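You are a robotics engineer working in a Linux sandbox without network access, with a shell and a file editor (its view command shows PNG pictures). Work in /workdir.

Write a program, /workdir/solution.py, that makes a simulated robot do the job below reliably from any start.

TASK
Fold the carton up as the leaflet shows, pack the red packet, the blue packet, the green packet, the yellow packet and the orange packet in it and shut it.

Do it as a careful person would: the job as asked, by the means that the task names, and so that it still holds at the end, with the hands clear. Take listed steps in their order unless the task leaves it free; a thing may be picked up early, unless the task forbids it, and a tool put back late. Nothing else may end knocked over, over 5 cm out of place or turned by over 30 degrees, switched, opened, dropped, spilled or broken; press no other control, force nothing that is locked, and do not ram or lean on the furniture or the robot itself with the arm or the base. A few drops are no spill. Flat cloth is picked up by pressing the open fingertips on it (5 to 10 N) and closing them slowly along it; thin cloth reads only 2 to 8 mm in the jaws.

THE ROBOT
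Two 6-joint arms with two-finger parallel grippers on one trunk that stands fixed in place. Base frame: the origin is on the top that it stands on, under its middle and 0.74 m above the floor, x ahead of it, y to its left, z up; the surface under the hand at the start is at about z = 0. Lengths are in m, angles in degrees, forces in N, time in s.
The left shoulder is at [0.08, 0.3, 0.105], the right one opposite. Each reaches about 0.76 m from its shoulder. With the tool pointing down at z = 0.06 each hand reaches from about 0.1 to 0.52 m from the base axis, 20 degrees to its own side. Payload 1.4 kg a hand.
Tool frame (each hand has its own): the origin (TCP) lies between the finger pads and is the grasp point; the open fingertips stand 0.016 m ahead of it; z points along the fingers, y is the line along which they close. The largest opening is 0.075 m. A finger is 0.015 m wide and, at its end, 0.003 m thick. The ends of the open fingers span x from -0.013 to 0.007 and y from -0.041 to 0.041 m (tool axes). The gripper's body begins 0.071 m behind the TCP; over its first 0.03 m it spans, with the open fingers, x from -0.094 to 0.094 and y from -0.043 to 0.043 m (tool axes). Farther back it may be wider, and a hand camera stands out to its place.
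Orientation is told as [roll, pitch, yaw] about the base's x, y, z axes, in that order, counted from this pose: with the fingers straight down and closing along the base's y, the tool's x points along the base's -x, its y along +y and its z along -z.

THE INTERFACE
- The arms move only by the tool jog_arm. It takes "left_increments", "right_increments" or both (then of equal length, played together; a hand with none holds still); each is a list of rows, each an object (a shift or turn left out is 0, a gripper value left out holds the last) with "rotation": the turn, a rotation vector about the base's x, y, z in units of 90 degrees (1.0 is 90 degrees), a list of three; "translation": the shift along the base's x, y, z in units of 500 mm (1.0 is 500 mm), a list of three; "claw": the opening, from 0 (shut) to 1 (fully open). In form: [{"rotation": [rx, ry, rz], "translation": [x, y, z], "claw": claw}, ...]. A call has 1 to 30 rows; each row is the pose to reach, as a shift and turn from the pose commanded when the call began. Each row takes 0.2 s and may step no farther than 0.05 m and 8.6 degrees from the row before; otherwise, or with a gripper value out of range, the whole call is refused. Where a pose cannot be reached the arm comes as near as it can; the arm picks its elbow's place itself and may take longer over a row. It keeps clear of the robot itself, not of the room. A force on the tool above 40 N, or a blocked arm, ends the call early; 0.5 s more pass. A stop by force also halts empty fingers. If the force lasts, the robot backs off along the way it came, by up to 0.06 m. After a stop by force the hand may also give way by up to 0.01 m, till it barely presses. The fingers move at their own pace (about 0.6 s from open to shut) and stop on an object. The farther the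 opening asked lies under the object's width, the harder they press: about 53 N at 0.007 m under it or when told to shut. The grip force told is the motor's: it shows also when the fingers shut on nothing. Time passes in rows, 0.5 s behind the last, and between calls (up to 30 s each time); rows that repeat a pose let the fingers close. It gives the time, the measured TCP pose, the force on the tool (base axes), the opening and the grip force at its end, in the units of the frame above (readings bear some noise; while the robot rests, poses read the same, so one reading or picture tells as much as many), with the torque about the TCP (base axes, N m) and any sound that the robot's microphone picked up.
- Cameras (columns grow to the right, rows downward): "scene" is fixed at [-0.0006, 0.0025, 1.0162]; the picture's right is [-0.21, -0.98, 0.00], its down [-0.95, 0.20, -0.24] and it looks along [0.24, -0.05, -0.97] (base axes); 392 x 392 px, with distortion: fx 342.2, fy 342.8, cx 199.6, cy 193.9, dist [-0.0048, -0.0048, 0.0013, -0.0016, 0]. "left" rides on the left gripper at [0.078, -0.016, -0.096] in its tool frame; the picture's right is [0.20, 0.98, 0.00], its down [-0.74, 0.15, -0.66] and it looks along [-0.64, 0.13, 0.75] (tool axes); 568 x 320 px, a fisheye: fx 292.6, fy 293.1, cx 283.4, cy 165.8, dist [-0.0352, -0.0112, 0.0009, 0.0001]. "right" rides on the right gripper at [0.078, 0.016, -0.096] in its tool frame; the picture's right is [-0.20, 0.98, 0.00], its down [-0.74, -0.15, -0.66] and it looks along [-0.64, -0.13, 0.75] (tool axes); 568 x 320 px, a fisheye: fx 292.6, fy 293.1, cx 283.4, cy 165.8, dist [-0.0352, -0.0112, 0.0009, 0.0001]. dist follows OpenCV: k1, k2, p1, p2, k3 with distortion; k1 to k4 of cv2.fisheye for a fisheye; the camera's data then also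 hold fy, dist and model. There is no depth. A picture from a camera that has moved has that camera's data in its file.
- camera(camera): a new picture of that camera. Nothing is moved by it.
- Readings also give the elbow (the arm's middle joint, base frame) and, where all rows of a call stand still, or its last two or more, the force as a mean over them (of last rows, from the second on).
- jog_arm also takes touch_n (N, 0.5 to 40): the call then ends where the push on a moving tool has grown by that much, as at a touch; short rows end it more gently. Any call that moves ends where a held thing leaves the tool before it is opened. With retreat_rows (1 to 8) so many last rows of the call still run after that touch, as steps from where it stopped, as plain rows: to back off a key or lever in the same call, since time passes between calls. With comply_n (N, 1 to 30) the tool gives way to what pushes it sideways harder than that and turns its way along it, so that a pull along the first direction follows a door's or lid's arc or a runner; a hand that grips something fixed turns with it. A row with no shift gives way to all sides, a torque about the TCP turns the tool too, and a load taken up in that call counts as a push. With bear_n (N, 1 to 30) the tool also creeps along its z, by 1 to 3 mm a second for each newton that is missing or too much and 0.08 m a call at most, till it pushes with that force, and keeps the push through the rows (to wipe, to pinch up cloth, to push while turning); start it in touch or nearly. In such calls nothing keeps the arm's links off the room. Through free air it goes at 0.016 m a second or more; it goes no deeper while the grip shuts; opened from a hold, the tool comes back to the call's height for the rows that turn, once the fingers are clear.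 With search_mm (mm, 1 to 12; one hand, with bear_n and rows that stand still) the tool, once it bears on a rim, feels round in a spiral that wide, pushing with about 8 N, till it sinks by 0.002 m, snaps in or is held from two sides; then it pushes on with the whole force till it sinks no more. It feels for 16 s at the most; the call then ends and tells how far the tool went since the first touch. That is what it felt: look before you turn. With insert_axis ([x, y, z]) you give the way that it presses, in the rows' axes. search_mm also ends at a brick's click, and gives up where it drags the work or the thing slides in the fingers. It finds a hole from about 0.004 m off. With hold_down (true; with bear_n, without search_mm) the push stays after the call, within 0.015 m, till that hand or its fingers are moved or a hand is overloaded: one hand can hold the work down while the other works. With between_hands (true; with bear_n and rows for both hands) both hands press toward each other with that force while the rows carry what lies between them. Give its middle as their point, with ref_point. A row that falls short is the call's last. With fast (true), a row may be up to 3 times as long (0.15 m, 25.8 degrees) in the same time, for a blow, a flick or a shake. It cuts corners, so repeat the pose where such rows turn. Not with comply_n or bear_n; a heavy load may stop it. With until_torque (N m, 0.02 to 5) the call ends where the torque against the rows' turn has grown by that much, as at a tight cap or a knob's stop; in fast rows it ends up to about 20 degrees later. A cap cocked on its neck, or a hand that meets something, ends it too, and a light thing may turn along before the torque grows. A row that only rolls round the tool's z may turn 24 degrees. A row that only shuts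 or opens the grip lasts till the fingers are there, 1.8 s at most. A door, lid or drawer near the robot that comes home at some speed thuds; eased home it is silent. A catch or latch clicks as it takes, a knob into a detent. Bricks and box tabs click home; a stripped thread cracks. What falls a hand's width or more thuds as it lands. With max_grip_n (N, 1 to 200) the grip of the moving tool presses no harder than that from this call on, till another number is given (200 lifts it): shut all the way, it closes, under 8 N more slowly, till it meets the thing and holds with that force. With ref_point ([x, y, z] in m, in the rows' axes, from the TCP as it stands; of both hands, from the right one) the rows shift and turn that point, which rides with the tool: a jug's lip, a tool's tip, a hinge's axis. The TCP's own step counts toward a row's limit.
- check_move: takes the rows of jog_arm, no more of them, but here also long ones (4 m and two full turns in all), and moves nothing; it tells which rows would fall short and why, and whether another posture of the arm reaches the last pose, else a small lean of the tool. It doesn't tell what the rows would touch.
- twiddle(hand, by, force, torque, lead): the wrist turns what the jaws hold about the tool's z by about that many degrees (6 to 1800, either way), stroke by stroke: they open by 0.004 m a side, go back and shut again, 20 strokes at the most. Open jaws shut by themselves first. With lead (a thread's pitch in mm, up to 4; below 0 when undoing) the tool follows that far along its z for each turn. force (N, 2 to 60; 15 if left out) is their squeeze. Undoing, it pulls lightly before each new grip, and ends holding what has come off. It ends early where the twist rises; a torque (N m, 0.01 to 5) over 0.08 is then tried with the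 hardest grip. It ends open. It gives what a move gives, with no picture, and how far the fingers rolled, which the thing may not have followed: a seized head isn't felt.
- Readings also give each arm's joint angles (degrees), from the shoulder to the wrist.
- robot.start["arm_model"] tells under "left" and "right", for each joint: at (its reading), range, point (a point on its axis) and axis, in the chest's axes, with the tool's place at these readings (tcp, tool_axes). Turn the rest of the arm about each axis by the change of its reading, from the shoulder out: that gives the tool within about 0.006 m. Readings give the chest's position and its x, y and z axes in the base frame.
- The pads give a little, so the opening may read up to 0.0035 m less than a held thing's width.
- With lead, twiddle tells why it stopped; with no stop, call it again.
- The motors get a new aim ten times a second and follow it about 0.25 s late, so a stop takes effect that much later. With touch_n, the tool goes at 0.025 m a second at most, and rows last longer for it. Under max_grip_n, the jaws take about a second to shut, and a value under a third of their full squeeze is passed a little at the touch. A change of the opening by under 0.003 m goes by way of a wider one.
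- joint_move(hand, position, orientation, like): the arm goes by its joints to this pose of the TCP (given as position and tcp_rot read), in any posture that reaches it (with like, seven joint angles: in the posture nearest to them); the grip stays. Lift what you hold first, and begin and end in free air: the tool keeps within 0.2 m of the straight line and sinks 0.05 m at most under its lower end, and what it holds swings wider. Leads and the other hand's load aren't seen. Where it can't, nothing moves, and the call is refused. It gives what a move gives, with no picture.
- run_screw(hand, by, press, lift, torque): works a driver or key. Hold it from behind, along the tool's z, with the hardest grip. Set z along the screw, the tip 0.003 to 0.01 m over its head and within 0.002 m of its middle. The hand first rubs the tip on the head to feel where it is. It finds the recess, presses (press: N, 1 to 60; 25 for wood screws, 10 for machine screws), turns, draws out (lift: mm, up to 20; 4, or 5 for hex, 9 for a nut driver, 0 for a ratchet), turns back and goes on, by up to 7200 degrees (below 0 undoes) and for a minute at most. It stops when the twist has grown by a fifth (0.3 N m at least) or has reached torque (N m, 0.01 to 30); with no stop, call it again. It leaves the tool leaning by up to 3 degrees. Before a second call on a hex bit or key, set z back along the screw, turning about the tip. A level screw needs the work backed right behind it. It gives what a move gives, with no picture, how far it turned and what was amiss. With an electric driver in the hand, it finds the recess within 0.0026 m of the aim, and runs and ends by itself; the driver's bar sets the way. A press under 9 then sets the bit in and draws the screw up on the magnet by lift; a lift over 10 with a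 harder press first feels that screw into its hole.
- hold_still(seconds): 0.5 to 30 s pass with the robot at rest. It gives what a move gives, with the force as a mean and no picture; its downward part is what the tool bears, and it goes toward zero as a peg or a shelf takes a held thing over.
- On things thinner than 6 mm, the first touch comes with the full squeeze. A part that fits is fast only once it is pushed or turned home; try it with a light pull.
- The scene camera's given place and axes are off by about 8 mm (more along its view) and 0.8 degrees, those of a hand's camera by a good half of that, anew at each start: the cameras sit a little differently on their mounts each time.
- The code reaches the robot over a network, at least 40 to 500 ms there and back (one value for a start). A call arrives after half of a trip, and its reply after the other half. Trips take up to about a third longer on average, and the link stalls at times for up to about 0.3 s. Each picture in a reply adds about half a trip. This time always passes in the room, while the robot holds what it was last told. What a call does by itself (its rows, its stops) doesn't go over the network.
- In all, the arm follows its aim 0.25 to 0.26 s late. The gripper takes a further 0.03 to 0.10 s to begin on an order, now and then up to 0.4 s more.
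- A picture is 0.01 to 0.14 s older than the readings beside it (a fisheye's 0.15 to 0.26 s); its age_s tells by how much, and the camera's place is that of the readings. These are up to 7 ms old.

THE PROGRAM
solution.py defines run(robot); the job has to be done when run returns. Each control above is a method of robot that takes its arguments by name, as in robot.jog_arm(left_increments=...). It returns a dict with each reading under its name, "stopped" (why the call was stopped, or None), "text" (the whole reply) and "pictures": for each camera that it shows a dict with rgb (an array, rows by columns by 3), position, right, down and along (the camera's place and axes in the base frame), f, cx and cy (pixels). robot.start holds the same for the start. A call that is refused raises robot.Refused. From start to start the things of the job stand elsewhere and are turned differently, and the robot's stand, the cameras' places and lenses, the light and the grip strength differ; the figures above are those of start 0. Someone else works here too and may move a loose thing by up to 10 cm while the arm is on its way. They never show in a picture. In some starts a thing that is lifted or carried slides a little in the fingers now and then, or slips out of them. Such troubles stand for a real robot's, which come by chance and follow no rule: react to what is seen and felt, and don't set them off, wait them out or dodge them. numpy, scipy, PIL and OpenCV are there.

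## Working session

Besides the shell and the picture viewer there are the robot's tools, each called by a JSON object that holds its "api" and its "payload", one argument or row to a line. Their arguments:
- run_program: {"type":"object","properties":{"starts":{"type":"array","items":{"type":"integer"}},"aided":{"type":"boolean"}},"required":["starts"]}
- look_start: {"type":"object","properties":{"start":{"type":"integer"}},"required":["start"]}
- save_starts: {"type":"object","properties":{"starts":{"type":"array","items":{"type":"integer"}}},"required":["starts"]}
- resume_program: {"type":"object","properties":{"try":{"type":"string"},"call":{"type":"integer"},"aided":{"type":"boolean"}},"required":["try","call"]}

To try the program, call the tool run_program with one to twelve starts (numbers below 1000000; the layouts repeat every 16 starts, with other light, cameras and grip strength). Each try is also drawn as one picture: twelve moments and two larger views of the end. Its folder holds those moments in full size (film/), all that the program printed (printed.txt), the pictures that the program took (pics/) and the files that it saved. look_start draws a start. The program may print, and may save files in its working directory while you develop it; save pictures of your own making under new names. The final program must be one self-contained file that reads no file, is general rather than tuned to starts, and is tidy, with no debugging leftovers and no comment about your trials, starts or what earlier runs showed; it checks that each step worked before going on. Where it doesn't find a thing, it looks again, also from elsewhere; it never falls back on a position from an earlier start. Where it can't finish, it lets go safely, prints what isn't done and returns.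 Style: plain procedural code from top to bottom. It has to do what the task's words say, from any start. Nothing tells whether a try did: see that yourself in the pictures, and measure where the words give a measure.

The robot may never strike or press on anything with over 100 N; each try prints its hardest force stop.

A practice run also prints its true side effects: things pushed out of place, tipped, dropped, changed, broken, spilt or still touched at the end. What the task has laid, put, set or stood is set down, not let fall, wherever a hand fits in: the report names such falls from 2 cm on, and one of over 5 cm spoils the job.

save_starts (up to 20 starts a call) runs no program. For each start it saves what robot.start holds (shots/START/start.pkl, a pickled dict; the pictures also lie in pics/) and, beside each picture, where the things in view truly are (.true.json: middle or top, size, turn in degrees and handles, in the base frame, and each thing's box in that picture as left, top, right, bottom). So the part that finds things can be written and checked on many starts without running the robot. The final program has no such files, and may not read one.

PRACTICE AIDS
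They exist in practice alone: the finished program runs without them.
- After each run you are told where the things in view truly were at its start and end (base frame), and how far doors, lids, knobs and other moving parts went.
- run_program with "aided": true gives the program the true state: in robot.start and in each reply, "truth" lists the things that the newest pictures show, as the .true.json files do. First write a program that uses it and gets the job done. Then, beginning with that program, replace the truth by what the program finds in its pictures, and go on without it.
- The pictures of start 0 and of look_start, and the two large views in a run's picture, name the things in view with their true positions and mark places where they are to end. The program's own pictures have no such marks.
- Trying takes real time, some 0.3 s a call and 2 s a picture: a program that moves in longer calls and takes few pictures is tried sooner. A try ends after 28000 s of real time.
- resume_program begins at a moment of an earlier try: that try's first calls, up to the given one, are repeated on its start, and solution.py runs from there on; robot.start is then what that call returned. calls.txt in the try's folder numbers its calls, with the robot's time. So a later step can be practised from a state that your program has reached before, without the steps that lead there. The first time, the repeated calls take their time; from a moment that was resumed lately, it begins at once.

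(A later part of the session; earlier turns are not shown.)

{"api": "run_program", "payload": {
  "starts": [600,601,602,604,606,607,608,610,612,613,615,619]
}}

```text
start 600: the program ran to its end; ended at 875 s after 366 calls; force stops 0; side effects: none; picture: runs/084_start600/film.png
truly, at the start (base frame, m): carton middle [0.154, 0.001, 0.002], turned -99.0 degrees; red packet middle [0.332, 0.318, 0.019], turned -132.0 degrees; carton inside top [0.156, 0.001, 0.003], turned -99.0 degrees; blue packet middle [0.332, 0.399, 0.018], turned -132.0 degrees; green packet middle [0.251, 0.392, 0.019], turned -132.0 degrees; yellow packet middle [0.356, -0.241, 0.018], turned -30.0 degrees; orange packet middle [0.35, -0.33, 0.018], turned -30.0 degrees; right order board middle [0.353, -0.285, 0.005], turned -120.0 degrees; left order board middle [0.312, 0.377, 0.005], turned 138.0 degrees; carton right lid wing middle [0.31, -0.135, 0.002], turned to 0.0 degrees (shut 90.0, open 0.0); carton left lid wing middle [0.346, 0.08, 0.002], turned to 0.0 degrees (shut 90.0, open 0.0); carton left back ear middle [0.261, 0.104, 0.002], turned to 0.0 degrees (shut 90.0, open 0.0); carton right back ear middle [0.222, -0.131, 0.002], turned to 0.0 degrees (shut 90.0, open 0.0); carton leaflet middle [0.61, 0.114, 0.133], turned -101.0 degrees; carton lid flap middle [0.404, -0.04, 0.002], turned to 0.0 degrees (shut 90.0, open 0.0); carton lid middle [0.325, -0.027, 0.002], turned to -0.0 degrees (shut 90.0, open 0.0)
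truly, at the end (base frame, m): right order board middle [0.353, -0.285, 0.005], turned -120.0 degrees; left order board middle [0.312, 0.377, 0.005], turned 138.0 degrees; carton wall top middle [0.259, 0.09, 0.047], turned to 83.2 degrees (shut 90.0, open 0.0); carton front wall middle [0.259, 0.094, 0.024], turned to 89.4 degrees (shut 90.0, open 0.0); carton inner wall middle [0.26, 0.087, 0.025], turned to 95.8 degrees (shut 90.0, open 0.0); carton back wall middle [0.276, -0.04, 0.024], turned to 87.4 degrees (shut 90.0, open 0.0); carton lid middle [0.268, 0.02, 0.043], turned to 95.6 degrees (shut 90.0, open 0.0); carton left side middle [0.363, 0.039, 0.024], turned to 90.2 degrees (shut 90.0, open 0.0); carton right side middle [0.171, 0.015, 0.024], turned to 89.7 degrees (shut 90.0, open 0.0); carton right lid wing middle [0.177, 0.011, 0.026], turned to 92.7 degrees (shut 90.0, open 0.0); carton leaflet middle [0.61, 0.114, 0.133], turned -101.0 degrees; orange t-shirt middle [0.411, 0.679, 0.035], its own corners (two of the hem, then the upper outer ends) [[0.383, 0.645, 0.006], [0.394, 0.703, 0.005], [0.379, 0.765, 0.005], [0.448, 0.631, 0.005]], the middle of its top edge [0.427, 0.735, 0.026], 20% lying open; blue washing tub middle [0.4, 0.68, 0.035], turned -90.0 degrees
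truly, parts that move: carton right lid wing turns from 90 (shut) to 0 (open) degrees: 0 at the start, 0 to 156.9 on the way, 92.7 at the end; carton left lid wing turns from 90 (shut) to 0 (open) degrees: 0 at the start, 0 to 158.8 on the way, 94 at the end; carton left back ear turns from 90 (shut) to 0 (open) degrees: 0 at the start, -36.1 to 151.8 on the way, 89.5 at the end; carton right back ear turns from 90 (shut) to 0 (open) degrees: 0 at the start, -29.8 to 153.7 on the way, 89.6 at the end; carton lid flap turns from 90 (shut) to 0 (open) degrees: 0 at the start, -18.8 to 118.6 on the way, 84 at the end; carton lid turns from 90 (shut) to 0 (open) degrees: -0 at the start, -0.9 to 95.6 on the way, 95.6 at the end; carton left side turns from 90 (shut) to 0 (open) degrees: 0 at the start, 0 to 148.7 on the way, 90.2 at the end; carton left front ear turns from 90 (shut) to 0 (open) degrees: -0 at the start, -36.2 to 152.8 on the way, 89.6 at the end
The carton is folded, packed and shut.

start 601: the program ran to its end; ended at 888 s after 382 calls; force stops 0; side effects: none; picture: runs/084_start601/film.png
truly, at the start (base frame, m): carton middle [0.186, 0.096, 0.002], turned -120.0 degrees; red packet middle [0.124, 0.522, 0.019], turned 98.0 degrees; blue packet middle [0.187, 0.471, 0.018], turned 98.0 degrees; green packet middle [0.232, 0.538, 0.019], turned 98.0 degrees; yellow packet middle [0.326, -0.287, 0.018], turned 130.0 degrees; orange packet middle [0.361, -0.204, 0.018], turned 130.0 degrees; right order board middle [0.344, -0.246, 0.005], turned 40.0 degrees; carton left back ear middle [0.322, 0.156, 0.002], turned to 0.0 degrees (shut 90.0, open 0.0); carton leaflet middle [0.616, 0.262, 0.133], turned -82.0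 degrees; carton left side middle [0.245, 0.2, 0.002], turned to 0.0 degrees (shut 90.0, open 0.0); carton left lid wing middle [0.393, 0.104, 0.002], turned to 0.0 degrees (shut 90.0, open 0.0); carton left front ear middle [0.165, 0.245, 0.002], turned to -0.0 degrees (shut 90.0, open 0.0); carton right lid wing middle [0.286, -0.085, 0.002], turned to 0.0 degrees (shut 90.0, open 0.0); carton lid flap middle [0.406, -0.028, 0.002], turned to 0.0 degrees (shut 90.0, open 0.0); carton back wall middle [0.264, 0.052, 0.002], turned to -0.0 degrees (shut 90.0, open 0.0); carton lid middle [0.337, 0.011, 0.002], turned to -0.0 degrees (shut 90.0, open 0.0)
truly, at the end (base frame, m): right order board middle [0.347, -0.251, 0.005], turned 39.0 degrees; carton wall top middle [0.265, 0.08, 0.047], turned to 82.3 degrees (shut 90.0, open 0.0); carton front wall middle [0.264, 0.083, 0.024], turned to 89.4 degrees (shut 90.0, open 0.0); carton inner wall middle [0.265, 0.076, 0.025], turned to 96.7 degrees (shut 90.0, open 0.0); left order board middle [0.182, 0.501, 0.005], turned 8.0 degrees; carton back wall middle [0.279, -0.051, 0.024], turned to 87.4 degrees (shut 90.0, open 0.0); carton lid middle [0.273, 0.01, 0.043], turned to 95.5 degrees (shut 90.0, open 0.0); carton left side middle [0.368, 0.027, 0.024], turned to 90.6 degrees (shut 90.0, open 0.0); carton right lid wing middle [0.182, 0.001, 0.026], turned to 92.2 degrees (shut 90.0, open 0.0); carton right side middle [0.176, 0.006, 0.024], turned to 89.7 degrees (shut 90.0, open 0.0); carton leaflet middle [0.616, 0.262, 0.133], turned -82.0 degrees
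truly, parts that move: carton left back ear turns from 90 (shut) to 0 (open) degrees: 0 at the start, -28 to 151.6 on the way, 89.5 at the end; carton left side turns from 90 (shut) to 0 (open) degrees: 0 at the start, 0 to 146.8 on the way, 90.6 at the end; carton left lid wing turns from 90 (shut) to 0 (open) degrees: 0 at the start, 0 to 158.7 on the way, 93.8 at the end; carton left front ear turns from 90 (shut) to 0 (open) degrees: -0 at the start, -28 to 152.9 on the way, 89.6 at the end; carton right lid wing turns from 90 (shut) to 0 (open) degrees: 0 at the start, 0 to 156.3 on the way, 92.2 at the end; carton lid flap turns from 90 (shut) to 0 (open) degrees: 0 at the start, -19.5 to 114.8 on the way, 84.1 at the end; carton back wall turns from 90 (shut) to 0 (open) degrees: -0 at the start, -1 to 90.6 on the way, 87.4 at the end; carton lid turns from 90 (shut) to 0 (open) degrees: -0 at the start, -1 to 95.5 on the way, 95.5 at the end
packing the yellow packet: it is not under the fingers
The carton is folded, packed and shut.

start 602: the program ran to its end; ended at 925 s after 370 calls; force stops 0; side effects: none; picture: runs/084_start602/film.png
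truly, at the start (base frame, m): carton middle [0.19, 0.017, 0.002], turned -77.0 degrees; red packet middle [0.299, 0.302, 0.019], turned -140.0 degrees; carton inside top [0.192, 0.017, 0.003], turned -77.0 degrees; blue packet middle [0.31, 0.382, 0.018], turned -140.0 degrees; green packet middle [0.229, 0.386, 0.019], turned -140.0 degrees; yellow packet middle [0.305, -0.281, 0.018], turned 91.0 degrees; orange packet middle [0.384, -0.239, 0.018], turned 91.0 degrees; right order board middle [0.345, -0.26, 0.005], turned 1.0 degrees; left order board middle [0.287, 0.363, 0.005], turned 130.0 degrees; carton left lid wing middle [0.338, 0.161, 0.002], turned to 0.0 degrees (shut 90.0, open 0.0); carton left back ear middle [0.251, 0.152, 0.002], turned to 0.0 degrees (shut 90.0, open 0.0); carton leaflet middle [0.594, 0.134, 0.133], turned -74.0 degrees; carton lid flap middle [0.437, 0.072, 0.002], turned to 0.0 degrees (shut 90.0, open 0.0); carton right back ear middle [0.303, -0.08, 0.002], turned to 0.0 degrees (shut 90.0, open 0.0); carton lid middle [0.359, 0.054, 0.002], turned to -0.0 degrees (shut 90.0, open 0.0); carton right lid wing middle [0.386, -0.051, 0.002], turned to 0.0 degrees (shut 90.0, open 0.0)
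truly, at the end (base frame, m): carton inside top [0.276, 0.018, 0.003], turned -172.0 degrees; left order board middle [0.287, 0.363, 0.005], turned 130.0 degrees; right order board middle [0.345, -0.26, 0.005], turned 1.0 degrees; carton wall top middle [0.267, 0.082, 0.047], turned to 81.8 degrees (shut 90.0, open 0.0); carton front wall middle [0.267, 0.086, 0.024], turned to 89.4 degrees (shut 90.0, open 0.0); carton inner wall middle [0.268, 0.078, 0.025], turned to 97.2 degrees (shut 90.0, open 0.0); carton back wall middle [0.284, -0.048, 0.024], turned to 87.4 degrees (shut 90.0, open 0.0); carton lid middle [0.276, 0.012, 0.043], turned to 95.7 degrees (shut 90.0, open 0.0); carton left side middle [0.371, 0.032, 0.024], turned to 90.4 degrees (shut 90.0, open 0.0); carton right lid wing middle [0.186, 0.002, 0.026], turned to 92.2 degrees (shut 90.0, open 0.0); carton right side middle [0.18, 0.007, 0.024], turned to 89.8 degrees (shut 90.0, open 0.0); carton leaflet middle [0.594, 0.134, 0.133], turned -74.0 degrees; orange t-shirt middle [0.411, 0.679, 0.035], its own corners (two of the hem, then the upper outer ends) [[0.383, 0.645, 0.006], [0.394, 0.703, 0.005], [0.379, 0.765, 0.005], [0.448, 0.631, 0.005]], the middle of its top edge [0.427, 0.735, 0.026], 20% lying open; blue washing tub middle [0.4, 0.68, 0.035], turned -90.0 degrees
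truly, parts that move: carton left lid wing turns from 90 (shut) to 0 (open) degrees: 0 at the start, 0 to 158.5 on the way, 93.9 at the end; carton left back ear turns from 90 (shut) to 0 (open) degrees: 0 at the start, -27.7 to 153.5 on the way, 89.4 at the end; carton lid flap turns from 90 (shut) to 0 (open) degrees: 0 at the start, -17.8 to 113.8 on the way, 83.9 at the end; carton right back ear turns from 90 (shut) to 0 (open) degrees: 0 at the start, -27.5 to 154.1 on the way, 89.6 at the end; carton lid turns from 90 (shut) to 0 (open) degrees: -0 at the start, -0.5 to 95.7 on the way, 95.7 at the end; carton right lid wing turns from 90 (shut) to 0 (open) degrees: 0 at the start, 0 to 157 on the way, 92.2 at the end; carton left side turns from 90 (shut) to 0 (open) degrees: 0 at the start, 0 to 146.1 on the way, 90.4 at the end; carton back wall turns from 90 (shut) to 0 (open) degrees: -0 at the start, -0.9 to 90.6 on the way, 87.4 at the end
packing the green packet: it is not under the fingers
The carton is folded, packed and shut.

start 604: the program ran to its end; ended at 939 s after 357 calls; force stops 0; side effects: none; picture: runs/084_start604/film.png
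truly, at the start (base frame, m): carton middle [0.163, 0.011, 0.002], turned -101.0 degrees; red packet middle [0.307, 0.41, 0.019], turned -23.0 degrees; carton inside top [0.165, 0.01, 0.003], turned -101.0 degrees; blue packet middle [0.231, 0.383, 0.018], turned -23.0 degrees; green packet middle [0.264, 0.309, 0.019], turned -23.0 degrees; yellow packet middle [0.248, -0.343, 0.018], turned 118.0 degrees; orange packet middle [0.299, -0.27, 0.018], turned 118.0 degrees; right order board middle [0.273, -0.306, 0.005], turned 28.0 degrees; left order board middle [0.258, 0.371, 0.005], turned -113.0 degrees; carton right lid wing middle [0.317, -0.128, 0.002], turned to 0.0 degrees (shut 90.0, open 0.0); carton left lid wing middle [0.356, 0.085, 0.002], turned to 0.0 degrees (shut 90.0, open 0.0); carton left back ear middle [0.272, 0.111, 0.002], turned to 0.0 degrees (shut 90.0, open 0.0); carton right back ear middle [0.229, -0.122, 0.002], turned to 0.0 degrees (shut 90.0, open 0.0); carton lid flap middle [0.412, -0.035, 0.002], turned to 0.0 degrees (shut 90.0, open 0.0); carton left side middle [0.185, 0.128, 0.002], turned to 0.0 degrees (shut 90.0, open 0.0); carton leaflet middle [0.562, -0.045, 0.133], turned -100.0 degrees
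truly, at the end (base frame, m): carton inside top [0.272, 0.027, 0.003], turned -177.0 degrees; right order board middle [0.273, -0.306, 0.005], turned 28.0 degrees; left order board middle [0.258, 0.372, 0.005], turned -113.0 degrees; carton wall top middle [0.269, 0.092, 0.047], turned to 81.9 degrees (shut 90.0, open 0.0); carton front wall middle [0.269, 0.095, 0.024], turned to 89.4 degrees (shut 90.0, open 0.0); carton inner wall middle [0.269, 0.088, 0.025], turned to 97.1 degrees (shut 90.0, open 0.0); carton lid flap middle [0.269, 0.083, 0.022], turned to 84.2 degrees (shut 90.0, open 0.0); carton back wall middle [0.276, -0.039, 0.024], turned to 87.4 degrees (shut 90.0, open 0.0); carton lid middle [0.273, 0.021, 0.043], turned to 95.4 degrees (shut 90.0, open 0.0); carton right side middle [0.176, 0.023, 0.024], turned to 89.7 degrees (shut 90.0, open 0.0); carton right lid wing middle [0.182, 0.018, 0.027], turned to 92.6 degrees (shut 90.0, open 0.0); carton left side middle [0.369, 0.034, 0.024], turned to 89.7 degrees (shut 90.0, open 0.0); carton leaflet middle [0.563, -0.045, 0.133], turned -100.0 degrees; orange t-shirt middle [0.411, 0.679, 0.035], its own corners (two of the hem, then the upper outer ends) [[0.383, 0.645, 0.006], [0.394, 0.703, 0.005], [0.379, 0.765, 0.005], [0.448, 0.631, 0.005]], the middle of its top edge [0.427, 0.735, 0.026], 20% lying open; blue washing tub middle [0.4, 0.68, 0.035], turned -90.0 degrees
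truly, parts that move: carton right lid wing turns from 90 (shut) to 0 (open) degrees: 0 at the start, 0 to 157.3 on the way, 92.6 at the end; carton left lid wing turns from 90 (shut) to 0 (open) degrees: 0 at the start, 0 to 158.3 on the way, 93.7 at the end; carton left back ear turns from 90 (shut) to 0 (open) degrees: 0 at the start, -29.7 to 152.4 on the way, 89.4 at the end; carton right back ear turns from 90 (shut) to 0 (open) degrees: 0 at the start, -29.8 to 154 on the way, 89.8 at the end; carton lid flap turns from 90 (shut) to 0 (open) degrees: 0 at the start, -18.3 to 117.3 on the way, 84.2 at the end; carton left side turns from 90 (shut) to 0 (open) degrees: 0 at the start, 0 to 147.2 on the way, 89.7 at the end; carton left front ear turns from 90 (shut) to 0 (open) degrees: -0 at the start, -29.7 to 153.3 on the way, 89.6 at the end; carton back wall turns from 90 (shut) to 0 (open) degrees: -0 at the start, -1 to 91.3 on the way, 87.4 at the end
shutting the lid: the lid is caught on something
shutting the lid: the lid is caught on something
The carton is folded, packed and shut.

start 606: the program ran to its end; ended at 859 s after 364 calls; force stops 0; side effects: none; picture: runs/084_start606/film.png
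truly, at the start (base frame, m): carton middle [0.174, 0.03, 0.002], turned -79.0 degrees; red packet middle [0.285, 0.284, 0.019], turned -143.0 degrees; carton inside top [0.175, 0.031, 0.003], turned -79.0 degrees; blue packet middle [0.299, 0.364, 0.018], turned -143.0 degrees; green packet middle [0.218, 0.371, 0.019], turned -143.0 degrees; yellow packet middle [0.359, -0.34, 0.018], turned 177.0 degrees; orange packet middle [0.323, -0.258, 0.018], turned 177.0 degrees; right order board middle [0.341, -0.299, 0.005], turned 87.0 degrees; left order board middle [0.276, 0.346, 0.005], turned 127.0 degrees; carton left lid wing middle [0.325, 0.172, 0.002], turned to 0.0 degrees (shut 90.0, open 0.0); carton left back ear middle [0.237, 0.165, 0.002], turned to 0.0 degrees (shut 90.0, open 0.0); carton lid flap middle [0.421, 0.081, 0.002], turned to 0.0 degrees (shut 90.0, open 0.0); carton leaflet middle [0.6, 0.142, 0.133], turned -80.0 degrees; carton lid middle [0.343, 0.065, 0.002], turned to -0.0 degrees (shut 90.0, open 0.0); carton right back ear middle [0.284, -0.069, 0.002], turned to 0.0 degrees (shut 90.0, open 0.0); carton right lid wing middle [0.368, -0.041, 0.002], turned to 0.0 degrees (shut 90.0, open 0.0)
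truly, at the end (base frame, m): carton inside top [0.26, 0.023, 0.003], turned -173.0 degrees; left order board middle [0.276, 0.346, 0.005], turned 127.0 degrees; right order board middle [0.341, -0.299, 0.005], turned 87.0 degrees; carton wall top middle [0.252, 0.088, 0.047], turned to 82.5 degrees (shut 90.0, open 0.0); carton front wall middle [0.252, 0.091, 0.024], turned to 89.4 degrees (shut 90.0, open 0.0); carton inner wall middle [0.252, 0.084, 0.025], turned to 96.5 degrees (shut 90.0, open 0.0); carton lid flap middle [0.253, 0.079, 0.022], turned to 83.9 degrees (shut 90.0, open 0.0); carton back wall middle [0.267, -0.042, 0.024], turned to 87.4 degrees (shut 90.0, open 0.0); carton lid middle [0.26, 0.018, 0.043], turned to 95.7 degrees (shut 90.0, open 0.0); carton left side middle [0.355, 0.036, 0.024], turned to 90.3 degrees (shut 90.0, open 0.0); carton right side middle [0.164, 0.013, 0.024], turned to 89.7 degrees (shut 90.0, open 0.0); carton right lid wing middle [0.17, 0.009, 0.026], turned to 93.0 degrees (shut 90.0, open 0.0); carton leaflet middle [0.6, 0.142, 0.133], turned -80.0 degrees; orange t-shirt middle [0.411, 0.679, 0.035], its own corners (two of the hem, then the upper outer ends) [[0.383, 0.645, 0.006], [0.394, 0.703, 0.005], [0.379, 0.765, 0.005], [0.448, 0.631, 0.005]], the middle of its top edge [0.427, 0.735, 0.026], 20% lying open; blue washing tub middle [0.4, 0.68, 0.035], turned -90.0 degrees
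truly, parts that move: carton left lid wing turns from 90 (shut) to 0 (open) degrees: 0 at the start, 0 to 158.5 on the way, 93.9 at the end; carton left back ear turns from 90 (shut) to 0 (open) degrees: 0 at the start, -28.8 to 151.7 on the way, 89.4 at the end; carton lid flap turns from 90 (shut) to 0 (open) degrees: 0 at the start, -20 to 114.3 on the way, 83.9 at the end; carton lid turns from 90 (shut) to 0 (open) degrees: -0 at the start, -0.6 to 95.7 on the way, 95.7 at the end; carton right back ear turns from 90 (shut) to 0 (open) degrees: 0 at the start, -30.2 to 152.3 on the way, 89.6 at the end; carton right lid wing turns from 90 (shut) to 0 (open) degrees: 0 at the start, 0 to 157.9 on the way, 93 at the end; carton left side turns from 90 (shut) to 0 (open) degrees: 0 at the start, 0 to 147 on the way, 90.3 at the end; carton back wall turns from 90 (shut) to 0 (open) degrees: -0 at the start, -0.9 to 90.6 on the way, 87.4 at the end
The carton is folded, packed and shut.

start 607: the program ran to its end; ended at 876 s after 366 calls; force stops 0; side effects: none; picture: runs/084_start607/film.png
truly, at the start (base frame, m): carton middle [0.167, -0.096, 0.002], turned -101.0 degrees; red packet middle [0.362, 0.296, 0.019], turned -27.0 degrees; carton inside top [0.169, -0.096, 0.003], turned -101.0 degrees; blue packet middle [0.284, 0.275, 0.018], turned -27.0 degrees; green packet middle [0.313, 0.198, 0.019], turned -27.0 degrees; yellow packet middle [0.337, -0.433, 0.018], turned -109.0 degrees; orange packet middle [0.248, -0.446, 0.018], turned -109.0 degrees; left order board middle [0.311, 0.261, 0.005], turned -117.0 degrees; right order board middle [0.293, -0.44, 0.005], turned 161.0 degrees; carton right back ear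 middle [0.231, -0.23, 0.002], turned to 0.0 degrees (shut 90.0, open 0.0); orange t-shirt middle [0.411, 0.579, 0.035], its own corners (two of the hem, then the upper outer ends) [[0.383, 0.545, 0.006], [0.394, 0.603, 0.005], [0.379, 0.665, 0.005], [0.448, 0.531, 0.005]], the middle of its top edge [0.427, 0.635, 0.026], 20% lying open; carton right lid wing middle [0.319, -0.237, 0.002], turned to 0.0 degrees (shut 90.0, open 0.0); blue washing tub middle [0.4, 0.58, 0.035], turned -90.0 degrees; carton right side middle [0.144, -0.213, 0.002], turned to 0.0 degrees (shut 90.0, open 0.0); carton left back ear middle [0.278, 0.003, 0.002], turned to 0.0 degrees (shut 90.0, open 0.0); carton left lid wing middle [0.361, -0.024, 0.002], turned to 0.0 degrees (shut 90.0, open 0.0)
truly, at the end (base frame, m): left order board middle [0.311, 0.261, 0.005], turned -117.0 degrees; right order board middle [0.293, -0.44, 0.005], turned 161.0 degrees; carton wall top middle [0.26, 0.085, 0.047], turned to 83.3 degrees (shut 90.0, open 0.0); carton front wall middle [0.26, 0.089, 0.024], turned to 89.4 degrees (shut 90.0, open 0.0); carton inner wall middle [0.261, 0.082, 0.025], turned to 95.7 degrees (shut 90.0, open 0.0); carton back wall middle [0.28, -0.044, 0.024], turned to 87.4 degrees (shut 90.0, open 0.0); carton lid middle [0.271, 0.016, 0.043], turned to 95.6 degrees (shut 90.0, open 0.0); carton left side middle [0.365, 0.037, 0.024], turned to 90.4 degrees (shut 90.0, open 0.0); carton right side middle [0.174, 0.008, 0.024], turned to 89.8 degrees (shut 90.0, open 0.0); carton right lid wing middle [0.18, 0.004, 0.026], turned to 92.8 degrees (shut 90.0, open 0.0); orange t-shirt middle [0.411, 0.579, 0.035], its own corners (two of the hem, then the upper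 outer ends) [[0.383, 0.545, 0.006], [0.394, 0.603, 0.005], [0.379, 0.665, 0.005], [0.448, 0.531, 0.005]], the middle of its top edge [0.427, 0.635, 0.026], 20% lying open; blue washing tub middle [0.4, 0.58, 0.035], turned -90.0 degrees; carton leaflet middle [0.61, -0.082, 0.133], turned -82.0 degrees
truly, parts that move: carton right back ear turns from 90 (shut) to 0 (open) degrees: 0 at the start, -27.9 to 153 on the way, 89.6 at the end; carton right lid wing turns from 90 (shut) to 0 (open) degrees: 0 at the start, 0 to 157.1 on the way, 92.8 at the end; carton right side turns from 90 (shut) to 0 (open) degrees: 0 at the start, 0 to 146.7 on the way, 89.8 at the end; carton left back ear turns from 90 (shut) to 0 (open) degrees: 0 at the start, -36 to 151.7 on the way, 89.4 at the end; carton left lid wing turns from 90 (shut) to 0 (open) degrees: 0 at the start, 0 to 157.7 on the way, 93.3 at the end; carton left side turns from 90 (shut) to 0 (open) degrees: 0 at the start, 0 to 148.7 on the way, 90.4 at the end; carton left front ear turns from 90 (shut) to 0 (open) degrees: -0 at the start, -36.1 to 153.8 on the way, 89.6 at the end; carton front wall turns from 90 (shut) to 0 (open) degrees: -0 at the start, -0 to 90.6 on the way, 89.4 at the end
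packing the blue packet: it is not under the fingers
The carton is folded, packed and shut.

start 608: the program ran to its end; ended at 914 s after 336 calls; force stops 0; side effects: none; picture: runs/084_start608/film.png
truly, at the start (base frame, m): carton middle [0.17, -0.045, 0.002], turned -119.0 degrees; red packet middle [0.272, 0.208, 0.019], turned 167.0 degrees; carton inside top [0.172, -0.046, 0.003], turned -119.0 degrees; blue packet middle [0.343, 0.248, 0.018], turned 167.0 degrees; green packet middle [0.297, 0.315, 0.019], turned 167.0 degrees; yellow packet middle [0.265, -0.42, 0.018], turned 93.0 degrees; orange packet middle [0.343, -0.375, 0.018], turned 93.0 degrees; left order board middle [0.314, 0.255, 0.005], turned 77.0 degrees; carton lid flap middle [0.391, -0.169, 0.002], turned to 0.0 degrees (shut 90.0, open 0.0); right order board middle [0.304, -0.398, 0.005], turned 3.0 degrees; carton right lid wing middle [0.271, -0.226, 0.002], turned to 0.0 degrees (shut 90.0, open 0.0); carton lid middle [0.322, -0.13, 0.002], turned to -0.0 degrees (shut 90.0, open 0.0); carton right back ear middle [0.19, -0.192, 0.002], turned to 0.0 degrees (shut 90.0, open 0.0); carton back wall middle [0.248, -0.089, 0.002], turned to -0.0 degrees (shut 90.0, open 0.0); carton left lid wing middle [0.377, -0.036, 0.002], turned to 0.0 degrees (shut 90.0, open 0.0); orange t-shirt middle [0.411, 0.579, 0.035], its own corners (two of the hem, then the upper outer ends) [[0.383, 0.545, 0.006], [0.394, 0.603, 0.005], [0.379, 0.665, 0.005], [0.448, 0.531, 0.005]], the middle of its top edge [0.427, 0.635, 0.026], 20% lying open
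truly, at the end (base frame, m): left order board middle [0.314, 0.255, 0.005], turned 77.0 degrees; right order board middle [0.304, -0.398, 0.005], turned 3.0 degrees; carton wall top middle [0.267, 0.083, 0.047], turned to 82.3 degrees (shut 90.0, open 0.0); carton front wall middle [0.266, 0.087, 0.024], turned to 89.4 degrees (shut 90.0, open 0.0); carton inner wall middle [0.267, 0.08, 0.025], turned to 96.7 degrees (shut 90.0, open 0.0); carton back wall middle [0.282, -0.047, 0.024], turned to 87.4 degrees (shut 90.0, open 0.0); carton lid middle [0.275, 0.013, 0.044], turned to 94.9 degrees (shut 90.0, open 0.0); carton left side middle [0.37, 0.032, 0.024], turned to 90.3 degrees (shut 90.0, open 0.0); carton right side middle [0.178, 0.009, 0.024], turned to 89.6 degrees (shut 90.0, open 0.0); carton right lid wing middle [0.184, 0.005, 0.027], turned to 92.0 degrees (shut 90.0, open 0.0); orange t-shirt middle [0.411, 0.579, 0.035], its own corners (two of the hem, then the upper outer ends) [[0.383, 0.545, 0.006], [0.394, 0.603, 0.005], [0.379, 0.665, 0.005], [0.448, 0.531, 0.005]], the middle of its top edge [0.427, 0.635, 0.026], 20% lying open; blue washing tub middle [0.4, 0.58, 0.035], turned -90.0 degrees; dish cloth middle [0.116, 0.594, 0.0], its own corners [[-0.011, 0.724, 0.001], [-0.016, 0.475, 0.001], [0.237, 0.468, 0.001], [0.241, 0.717, 0.001]], 100% lying open; carton leaflet middle [0.607, 0.024, 0.133], turned -92.0 degrees
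truly, parts that move: carton lid flap turns from 90 (shut) to 0 (open) degrees: 0 at the start, -19.5 to 114.3 on the way, 84.7 at the end; carton right lid wing turns from 90 (shut) to 0 (open) degrees: 0 at the start, 0 to 156.2 on the way, 92 at the end; carton lid turns from 90 (shut) to 0 (open) degrees: -0 at the start, -0.9 to 94.9 on the way, 94.9 at the end; carton right back ear turns from 90 (shut) to 0 (open) degrees: 0 at the start, -31.2 to 152.7 on the way, 89.6 at the end; carton back wall turns from 90 (shut) to 0 (open) degrees: -0 at the start, -0.9 to 90.6 on the way, 87.4 at the end; carton left lid wing turns from 90 (shut) to 0 (open) degrees: 0 at the start, 0 to 159 on the way, 94.2 at the end; carton left side turns from 90 (shut) to 0 (open) degrees: 0 at the start, 0 to 147.3 on the way, 90.3 at the end; carton left front ear turns from 90 (shut) to 0 (open) degrees: -0 at the start, -30.3 to 151.4 on the way, 89.6 at the end
The carton is folded, packed and shut.

start 610: the program ran to its end; ended at 842 s after 354 calls; force stops 0; side effects: none; picture: runs/084_start610/film.png
truly, at the start (base frame, m): carton middle [0.186, -0.055, 0.002], turned -77.0 degrees; red packet middle [0.377, 0.264, 0.019], turned -55.0 degrees; carton inside top [0.188, -0.055, 0.003], turned -77.0 degrees; blue packet middle [0.298, 0.282, 0.018], turned -55.0 degrees; green packet middle [0.287, 0.201, 0.019], turned -55.0 degrees; yellow packet middle [0.268, -0.389, 0.018], turned 110.0 degrees; orange packet middle [0.33, -0.324, 0.018], turned 110.0 degrees; left order board middle [0.315, 0.257, 0.005], turned -145.0 degrees; right order board middle [0.299, -0.357, 0.005], turned 20.0 degrees; carton right lid wing middle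 [0.382, -0.122, 0.002], turned to 0.0 degrees (shut 90.0, open 0.0); carton right back ear middle [0.299, -0.152, 0.002], turned to 0.0 degrees (shut 90.0, open 0.0); carton left lid wing middle [0.334, 0.09, 0.002], turned to 0.0 degrees (shut 90.0, open 0.0); carton right side middle [0.212, -0.171, 0.002], turned to 0.0 degrees (shut 90.0, open 0.0); carton leaflet middle [0.577, -0.096, 0.133], turned -92.0 degrees; carton left back ear middle [0.246, 0.08, 0.002], turned to 0.0 degrees (shut 90.0, open 0.0); orange t-shirt middle [0.411, 0.579, 0.035], its own corners (two of the hem, then the upper outer ends) [[0.383, 0.545, 0.006], [0.394, 0.603, 0.005], [0.379, 0.665, 0.005], [0.448, 0.531, 0.005]], the middle of its top edge [0.427, 0.635, 0.026], 20% lying open
truly, at the end (base frame, m): left order board middle [0.315, 0.257, 0.005], turned -145.0 degrees; right order board middle [0.299, -0.357, 0.005], turned 20.0 degrees; carton wall top middle [0.252, 0.085, 0.047], turned to 80.8 degrees (shut 90.0, open 0.0); carton front wall middle [0.252, 0.088, 0.024], turned to 89.4 degrees (shut 90.0, open 0.0); carton inner wall middle [0.252, 0.081, 0.026], turned to 98.2 degrees (shut 90.0, open 0.0); carton back wall middle [0.269, -0.045, 0.024], turned to 87.4 degrees (shut 90.0, open 0.0); carton lid middle [0.261, 0.015, 0.043], turned to 95.4 degrees (shut 90.0, open 0.0); carton left side middle [0.356, 0.035, 0.024], turned to 90.4 degrees (shut 90.0, open 0.0); carton right side middle [0.164, 0.009, 0.024], turned to 89.7 degrees (shut 90.0, open 0.0); carton right lid wing middle [0.171, 0.005, 0.027], turned to 92.8 degrees (shut 90.0, open 0.0); orange t-shirt middle [0.411, 0.579, 0.035], its own corners (two of the hem, then the upper outer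 ends) [[0.383, 0.545, 0.006], [0.394, 0.603, 0.005], [0.379, 0.665, 0.005], [0.448, 0.531, 0.005]], the middle of its top edge [0.427, 0.635, 0.026], 20% lying open; blue washing tub middle [0.4, 0.58, 0.035], turned -90.0 degrees; dish cloth middle [0.116, 0.594, 0.0], its own corners [[-0.011, 0.724, 0.001], [-0.016, 0.475, 0.001], [0.237, 0.468, 0.001], [0.241, 0.717, 0.001]], 100% lying open; carton leaflet middle [0.577, -0.096, 0.133], turned -92.0 degrees
truly, parts that move: carton right lid wing turns from 90 (shut) to 0 (open) degrees: 0 at the start, 0 to 157.2 on the way, 92.8 at the end; carton right back ear turns from 90 (shut) to 0 (open) degrees: 0 at the start, -32.8 to 152.8 on the way, 89.7 at the end; carton left lid wing turns from 90 (shut) to 0 (open) degrees: 0 at the start, 0 to 159.3 on the way, 94.3 at the end; carton right side turns from 90 (shut) to 0 (open) degrees: 0 at the start, 0 to 147.8 on the way, 89.7 at the end; carton left back ear turns from 90 (shut) to 0 (open) degrees: 0 at the start, -54.7 to 152.2 on the way, 90.4 at the end; carton left side turns from 90 (shut) to 0 (open) degrees: 0 at the start, 0 to 153.7 on the way, 90.4 at the end; carton left front ear turns from 90 (shut) to 0 (open) degrees: -0 at the start, -54.7 to 153.8 on the way, 89.6 at the end; carton back wall turns from 90 (shut) to 0 (open) degrees: -0 at the start, -0.9 to 90.6 on the way, 87.4 at the end
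The carton is folded, packed and shut.

start 612: the program ran to its end; ended at 849 s after 351 calls; force stops 0; side effects: none; picture: runs/084_start612/film.png
truly, at the start (base frame, m): carton middle [0.143, -0.053, 0.002], turned -91.0 degrees; red packet middle [0.266, 0.289, 0.019], turned 107.0 degrees; carton inside top [0.145, -0.053, 0.003], turned -91.0 degrees; blue packet middle [0.336, 0.247, 0.018], turned 107.0 degrees; green packet middle [0.371, 0.321, 0.019], turned 107.0 degrees; yellow packet middle [0.381, -0.293, 0.018], turned -82.0 degrees; orange packet middle [0.308, -0.344, 0.018], turned -82.0 degrees; right order board middle [0.345, -0.319, 0.005], turned -172.0 degrees; left order board middle [0.327, 0.276, 0.005], turned 17.0 degrees; carton right lid wing middle [0.316, -0.166, 0.002], turned to 0.0 degrees (shut 90.0, open 0.0); carton right back ear middle [0.229, -0.174, 0.002], turned to 0.0 degrees (shut 90.0, open 0.0); carton lid flap middle [0.396, -0.059, 0.002], turned to 0.0 degrees (shut 90.0, open 0.0); carton lid middle [0.316, -0.057, 0.002], turned to -0.0 degrees (shut 90.0, open 0.0); carton left lid wing middle [0.322, 0.051, 0.002], turned to 0.0 degrees (shut 90.0, open 0.0); orange t-shirt middle [0.411, 0.579, 0.035], its own corners (two of the hem, then the upper outer ends) [[0.383, 0.545, 0.006], [0.394, 0.603, 0.005], [0.379, 0.665, 0.005], [0.448, 0.531, 0.005]], the middle of its top edge [0.427, 0.635, 0.026], 20% lying open; carton left back ear middle [0.234, 0.064, 0.002], turned to 0.0 degrees (shut 90.0, open 0.0)
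truly, at the end (base frame, m): left order board middle [0.327, 0.276, 0.005], turned 17.0 degrees; right order board middle [0.345, -0.319, 0.005], turned -172.0 degrees; carton wall top middle [0.264, 0.085, 0.047], turned to 82.0 degrees (shut 90.0, open 0.0); carton front wall middle [0.263, 0.088, 0.024], turned to 89.4 degrees (shut 90.0, open 0.0); carton inner wall middle [0.264, 0.081, 0.025], turned to 97.0 degrees (shut 90.0, open 0.0); carton back wall middle [0.279, -0.046, 0.024], turned to 87.4 degrees (shut 90.0, open 0.0); carton lid middle [0.272, 0.015, 0.043], turned to 95.6 degrees (shut 90.0, open 0.0); carton left side middle [0.367, 0.033, 0.024], turned to 90.5 degrees (shut 90.0, open 0.0); carton right side middle [0.175, 0.01, 0.024], turned to 89.7 degrees (shut 90.0, open 0.0); carton right lid wing middle [0.181, 0.006, 0.026], turned to 92.9 degrees (shut 90.0, open 0.0); orange t-shirt middle [0.411, 0.579, 0.035], its own corners (two of the hem, then the upper outer ends) [[0.383, 0.545, 0.006], [0.394, 0.603, 0.005], [0.379, 0.665, 0.005], [0.448, 0.531, 0.005]], the middle of its top edge [0.427, 0.635, 0.026], 20% lying open; blue washing tub middle [0.4, 0.58, 0.035], turned -90.0 degrees; dish cloth middle [0.116, 0.594, 0.0], its own corners [[-0.011, 0.724, 0.001], [-0.016, 0.475, 0.001], [0.237, 0.468, 0.001], [0.241, 0.717, 0.001]], 100% lying open; white basket divider middle [0.337, 0.47, -0.181], turned -90.0 degrees
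truly, parts that move: carton right lid wing turns from 90 (shut) to 0 (open) degrees: 0 at the start, 0 to 157.7 on the way, 92.9 at the end; carton right back ear turns from 90 (shut) to 0 (open) degrees: 0 at the start, -28.2 to 152.4 on the way, 89.6 at the end; carton lid flap turns from 90 (shut) to 0 (open) degrees: 0 at the start, -19.6 to 111.9 on the way, 83.9 at the end; carton lid turns from 90 (shut) to 0 (open) degrees: -0 at the start, -1.3 to 95.6 on the way, 95.6 at the end; carton left lid wing turns from 90 (shut) to 0 (open) degrees: 0 at the start, 0 to 158.8 on the way, 93.8 at the end; carton left back ear turns from 90 (shut) to 0 (open) degrees: 0 at the start, -29 to 151.9 on the way, 90.2 at the end; carton left side turns from 90 (shut) to 0 (open) degrees: 0 at the start, 0 to 147 on the way, 90.5 at the end; carton left front ear turns from 90 (shut) to 0 (open) degrees: -0 at the start, -29 to 151.8 on the way, 89.6 at the end
The carton is folded, packed and shut.

start 613: the program ran to its end; ended at 966 s after 357 calls; force stops 0; side effects: none; picture: runs/084_start613/film.png
truly, at the start (base frame, m): carton middle [0.155, -0.106, 0.002], turned -102.0 degrees; red packet middle [0.398, 0.291, 0.019], turned -25.0 degrees; carton inside top [0.157, -0.106, 0.003], turned -102.0 degrees; blue packet middle [0.321, 0.266, 0.018], turned -25.0 degrees; green packet middle [0.352, 0.191, 0.019], turned -25.0 degrees; yellow packet middle [0.243, -0.435, 0.018], turned 124.0 degrees; orange packet middle [0.287, -0.357, 0.018], turned 124.0 degrees; left order board middle [0.348, 0.254, 0.005], turned -115.0 degrees; carton right lid wing middle [0.305, -0.248, 0.002], turned to 0.0 degrees (shut 90.0,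 open 0.0); carton lid flap middle [0.403, -0.158, 0.002], turned to 0.0 degrees (shut 90.0, open 0.0); carton lid middle [0.325, -0.141, 0.002], turned to -0.0 degrees (shut 90.0, open 0.0); right order board middle [0.265, -0.396, 0.005], turned 34.0 degrees; carton right back ear middle [0.218, -0.241, 0.002], turned to 0.0 degrees (shut 90.0, open 0.0); carton back wall middle [0.243, -0.124, 0.002], turned to -0.0 degrees (shut 90.0, open 0.0); carton left lid wing middle [0.35, -0.036, 0.002], turned to 0.0 degrees (shut 90.0, open 0.0); orange t-shirt middle [0.411, 0.579, 0.035], its own corners (two of the hem, then the upper outer ends) [[0.383, 0.545, 0.006], [0.394, 0.603, 0.005], [0.379, 0.665, 0.005], [0.448, 0.531, 0.005]], the middle of its top edge [0.427, 0.635, 0.026], 20% lying open
truly, at the end (base frame, m): carton middle [0.263, 0.016, 0.002], turned -172.0 degrees; carton inside top [0.263, 0.015, 0.003], turned -172.0 degrees; left order board middle [0.348, 0.254, 0.005], turned -115.0 degrees; right order board middle [0.265, -0.396, 0.005], turned 34.0 degrees; carton wall top middle [0.255, 0.079, 0.047], turned to 82.8 degrees (shut 90.0, open 0.0); carton front wall middle [0.254, 0.083, 0.024], turned to 89.4 degrees (shut 90.0, open 0.0); carton inner wall middle [0.255, 0.075, 0.025], turned to 96.2 degrees (shut 90.0, open 0.0); carton lid flap middle [0.256, 0.071, 0.022], turned to 84.0 degrees (shut 90.0, open 0.0); carton back wall middle [0.272, -0.051, 0.024], turned to 87.4 degrees (shut 90.0, open 0.0); carton lid middle [0.264, 0.009, 0.043], turned to 95.6 degrees (shut 90.0, open 0.0); carton left side middle [0.359, 0.029, 0.024], turned to 89.8 degrees (shut 90.0, open 0.0); carton right side middle [0.167, 0.003, 0.024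], turned to 89.7 degrees (shut 90.0, open 0.0); carton right lid wing middle [0.174, -0.001, 0.026], turned to 92.8 degrees (shut 90.0, open 0.0); orange t-shirt middle [0.411, 0.579, 0.035], its own corners (two of the hem, then the upper outer ends) [[0.383, 0.545, 0.006], [0.394, 0.603, 0.005], [0.379, 0.665, 0.005], [0.448, 0.531, 0.005]], the middle of its top edge [0.427, 0.635, 0.026], 20% lying open; blue washing tub middle [0.4, 0.58, 0.035], turned -90.0 degrees; dish cloth middle [0.116, 0.594, 0.0], its own corners [[-0.011, 0.724, 0.001], [-0.016, 0.475, 0.001], [0.237, 0.468, 0.001], [0.241, 0.717, 0.001]], 100% lying open
truly, parts that move: carton right lid wing turns from 90 (shut) to 0 (open) degrees: 0 at the start, -1.5 to 157 on the way, 92.8 at the end; carton lid flap turns from 90 (shut) to 0 (open) degrees: 0 at the start, -17.8 to 115.2 on the way, 84 at the end; carton lid turns from 90 (shut) to 0 (open) degrees: -0 at the start, -0.7 to 95.6 on the way, 95.6 at the end; carton right back ear turns from 90 (shut) to 0 (open) degrees: 0 at the start, -29.1 to 153.4 on the way, 89.7 at the end; carton back wall turns from 90 (shut) to 0 (open) degrees: -0 at the start, -0.9 to 90.6 on the way, 87.4 at the end; carton left lid wing turns from 90 (shut) to 0 (open) degrees: 0 at the start, 0 to 158.2 on the way, 93.9 at the end; carton left side turns from 90 (shut) to 0 (open) degrees: 0 at the start, 0 to 147.1 on the way, 89.8 at the end; carton left back ear turns from 90 (shut) to 0 (open) degrees: 0 at the start, -29.5 to 154.4 on the way, 89.4 at the end
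The carton is folded, packed and shut.

start 615: the program ran to its end; ended at 1011 s after 371 calls; force stops 0; side effects: none; picture: runs/084_start615/film.png
truly, at the start (base frame, m): carton middle [0.213, -0.088, 0.002], turned -56.0 degrees; red packet middle [0.311, 0.195, 0.019], turned -168.0 degrees; carton inside top [0.214, -0.087, 0.003], turned -56.0 degrees; blue packet middle [0.358, 0.261, 0.018], turned -168.0 degrees; green packet middle [0.288, 0.303, 0.019], turned -168.0 degrees; yellow packet middle [0.37, -0.449, 0.018], turned -115.0 degrees; orange packet middle [0.281, -0.452, 0.018], turned -115.0 degrees; left order board middle [0.329, 0.255, 0.005], turned 102.0 degrees; right order board middle [0.326, -0.451, 0.005], turned 155.0 degrees; carton left lid wing middle [0.299, 0.1, 0.002], turned to 0.0 degrees (shut 90.0, open 0.0); carton lid flap middle [0.423, 0.053, 0.002], turned to 0.0 degrees (shut 90.0, open 0.0); carton right front ear middle [0.203, -0.238, 0.002], turned to -0.0 degrees (shut 90.0, open 0.0); orange t-shirt middle [0.411, 0.579, 0.035], its own corners (two of the hem, then the upper outer ends) [[0.383, 0.545, 0.006], [0.394, 0.603, 0.005], [0.379, 0.665, 0.005], [0.448, 0.531, 0.005]], the middle of its top edge [0.427, 0.635, 0.026], 20% lying open; blue washing tub middle [0.4, 0.58, 0.035], turned -90.0 degrees; carton lid middle [0.357, 0.008, 0.002], turned to -0.0 degrees (shut 90.0, open 0.0); carton left back ear middle [0.22, 0.06, 0.002], turned to 0.0 degrees (shut 90.0, open 0.0)
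truly, at the end (base frame, m): left order board middle [0.329, 0.255, 0.005], turned 102.0 degrees; carton wall top middle [0.265, 0.085, 0.047], turned to 83.1 degrees (shut 90.0, open 0.0); right order board middle [0.326, -0.451, 0.005], turned 155.0 degrees; carton front wall middle [0.264, 0.088, 0.024], turned to 89.4 degrees (shut 90.0, open 0.0); carton inner wall middle [0.265, 0.081, 0.025], turned to 95.9 degrees (shut 90.0, open 0.0); carton back wall middle [0.282, -0.045, 0.024], turned to 87.4 degrees (shut 90.0, open 0.0); carton lid middle [0.274, 0.015, 0.043], turned to 95.6 degrees (shut 90.0, open 0.0); carton left side middle [0.369, 0.035, 0.024], turned to 90.0 degrees (shut 90.0, open 0.0); carton right side middle [0.177, 0.009, 0.024], turned to 89.7 degrees (shut 90.0, open 0.0); carton right lid wing middle [0.183, 0.005, 0.026], turned to 93.0 degrees (shut 90.0, open 0.0); orange t-shirt middle [0.411, 0.579, 0.035], its own corners (two of the hem, then the upper outer ends) [[0.383, 0.545, 0.006], [0.394, 0.603, 0.005], [0.379, 0.665, 0.005], [0.448, 0.531, 0.005]], the middle of its top edge [0.427, 0.635, 0.026], 20% lying open; blue washing tub middle [0.4, 0.58, 0.035], turned -90.0 degrees; dish cloth middle [0.116, 0.594, 0.0], its own corners [[-0.011, 0.724, 0.001], [-0.016, 0.475, 0.001], [0.237, 0.468, 0.001], [0.241, 0.717, 0.001]], 100% lying open; white basket divider middle [0.337, 0.47, -0.181], turned -90.0 degrees; carton leaflet middle [0.63, -0.1, 0.133], turned -94.0 degrees
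truly, parts that move: carton left lid wing turns from 90 (shut) to 0 (open) degrees: 0 at the start, 0 to 158.5 on the way, 93.8 at the end; carton lid flap turns from 90 (shut) to 0 (open) degrees: 0 at the start, -19.7 to 112.5 on the way, 84 at the end; carton right front ear turns from 90 (shut) to 0 (open) degrees: -0 at the start, -31.4 to 152.5 on the way, 89.6 at the end; carton lid turns from 90 (shut) to 0 (open) degrees: -0 at the start, -1.1 to 95.6 on the way, 95.6 at the end; carton left back ear turns from 90 (shut) to 0 (open) degrees: 0 at the start, -31.2 to 151.6 on the way, 90.1 at the end; carton left side turns from 90 (shut) to 0 (open) degrees: 0 at the start, 0 to 147.5 on the way, 90 at the end; carton right side turns from 90 (shut) to 0 (open) degrees: 0 at the start, 0 to 147.5 on the way, 89.7 at the end; carton back wall turns from 90 (shut) to 0 (open) degrees: -0 at the start, -1 to 90.6 on the way, 87.4 at the end
packing the green packet: it is not in the fingers
The carton is folded, packed and shut.

start 619: the program ran to its end; ended at 918 s after 363 calls; force stops 0; side effects: none; picture: runs/084_start619/film.png
truly, at the start (base frame, m): carton middle [0.194, -0.05, 0.002], turned -86.0 degrees; red packet middle [0.275, 0.243, 0.019], turned 123.0 degrees; blue packet middle [0.354, 0.223, 0.018], turned 123.0 degrees; green packet middle [0.367, 0.304, 0.019], turned 123.0 degrees; yellow packet middle [0.346, -0.395, 0.018], turned -164.0 degrees; orange packet middle [0.286, -0.329, 0.018], turned -164.0 degrees; left order board middle [0.338, 0.248, 0.005], turned 33.0 degrees; right order board middle [0.316, -0.362, 0.005], turned 106.0 degrees; carton right lid wing middle [0.376, -0.147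, 0.002], turned to 0.0 degrees (shut 90.0, open 0.0); carton right back ear middle [0.29, -0.163, 0.002], turned to 0.0 degrees (shut 90.0, open 0.0); carton left lid wing middle [0.363, 0.07, 0.002], turned to 0.0 degrees (shut 90.0, open 0.0); carton right side middle [0.201, -0.168, 0.002], turned to 0.0 degrees (shut 90.0, open 0.0); carton left back ear middle [0.275, 0.075, 0.002], turned to 0.0 degrees (shut 90.0, open 0.0); carton leaflet middle [0.64, -0.144, 0.133], turned -87.0 degrees; carton lid middle [0.367, -0.039, 0.002], turned to -0.0 degrees (shut 90.0, open 0.0); carton lid flap middle [0.446, -0.034, 0.002], turned to 0.0 degrees (shut 90.0, open 0.0)
truly, at the end (base frame, m): left order board middle [0.338, 0.249, 0.005], turned 33.0 degrees; right order board middle [0.316, -0.362, 0.005], turned 106.0 degrees; carton wall top middle [0.266, 0.082, 0.047], turned to 82.0 degrees (shut 90.0, open 0.0); carton front wall middle [0.265, 0.085, 0.024], turned to 89.4 degrees (shut 90.0, open 0.0); carton inner wall middle [0.266, 0.078, 0.025], turned to 97.1 degrees (shut 90.0, open 0.0); carton back wall middle [0.28, -0.049, 0.024], turned to 87.4 degrees (shut 90.0, open 0.0); carton lid middle [0.273, 0.012, 0.044], turned to 95.0 degrees (shut 90.0, open 0.0); carton left side middle [0.368, 0.029, 0.024], turned to 90.5 degrees (shut 90.0, open 0.0); carton right side middle [0.177, 0.008, 0.024], turned to 89.6 degrees (shut 90.0, open 0.0); carton right lid wing middle [0.182, 0.003, 0.027], turned to 91.8 degrees (shut 90.0, open 0.0); orange t-shirt middle [0.411, 0.579, 0.035], its own corners (two of the hem, then the upper outer ends) [[0.383, 0.545, 0.006], [0.394, 0.603, 0.005], [0.379, 0.665, 0.005], [0.448, 0.531, 0.005]],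 the middle of its top edge [0.427, 0.635, 0.026], 20% lying open; blue washing tub middle [0.4, 0.58, 0.035], turned -90.0 degrees; carton leaflet middle [0.64, -0.144, 0.133], turned -87.0 degrees
truly, parts that move: carton right lid wing turns from 90 (shut) to 0 (open) degrees: 0 at the start, 0 to 156.3 on the way, 91.8 at the end; carton right back ear turns from 90 (shut) to 0 (open) degrees: 0 at the start, -31.5 to 151 on the way, 89.6 at the end; carton left lid wing turns from 90 (shut) to 0 (open) degrees: 0 at the start, 0 to 158.7 on the way, 94 at the end; carton right side turns from 90 (shut) to 0 (open) degrees: 0 at the start, 0 to 147.5 on the way, 89.6 at the end; carton left back ear turns from 90 (shut) to 0 (open) degrees: 0 at the start, -27.9 to 151.5 on the way, 89.4 at the end; carton lid turns from 90 (shut) to 0 (open) degrees: -0 at the start, -1 to 95 on the way, 95 at the end; carton lid flap turns from 90 (shut) to 0 (open) degrees: 0 at the start, -18.3 to 111.2 on the way, 84.5 at the end; carton left side turns from 90 (shut) to 0 (open) degrees: 0 at the start, 0 to 146.8 on the way, 90.5 at the end
packing the yellow packet: it is not under the fingers
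The carton is folded, packed and shut.
```

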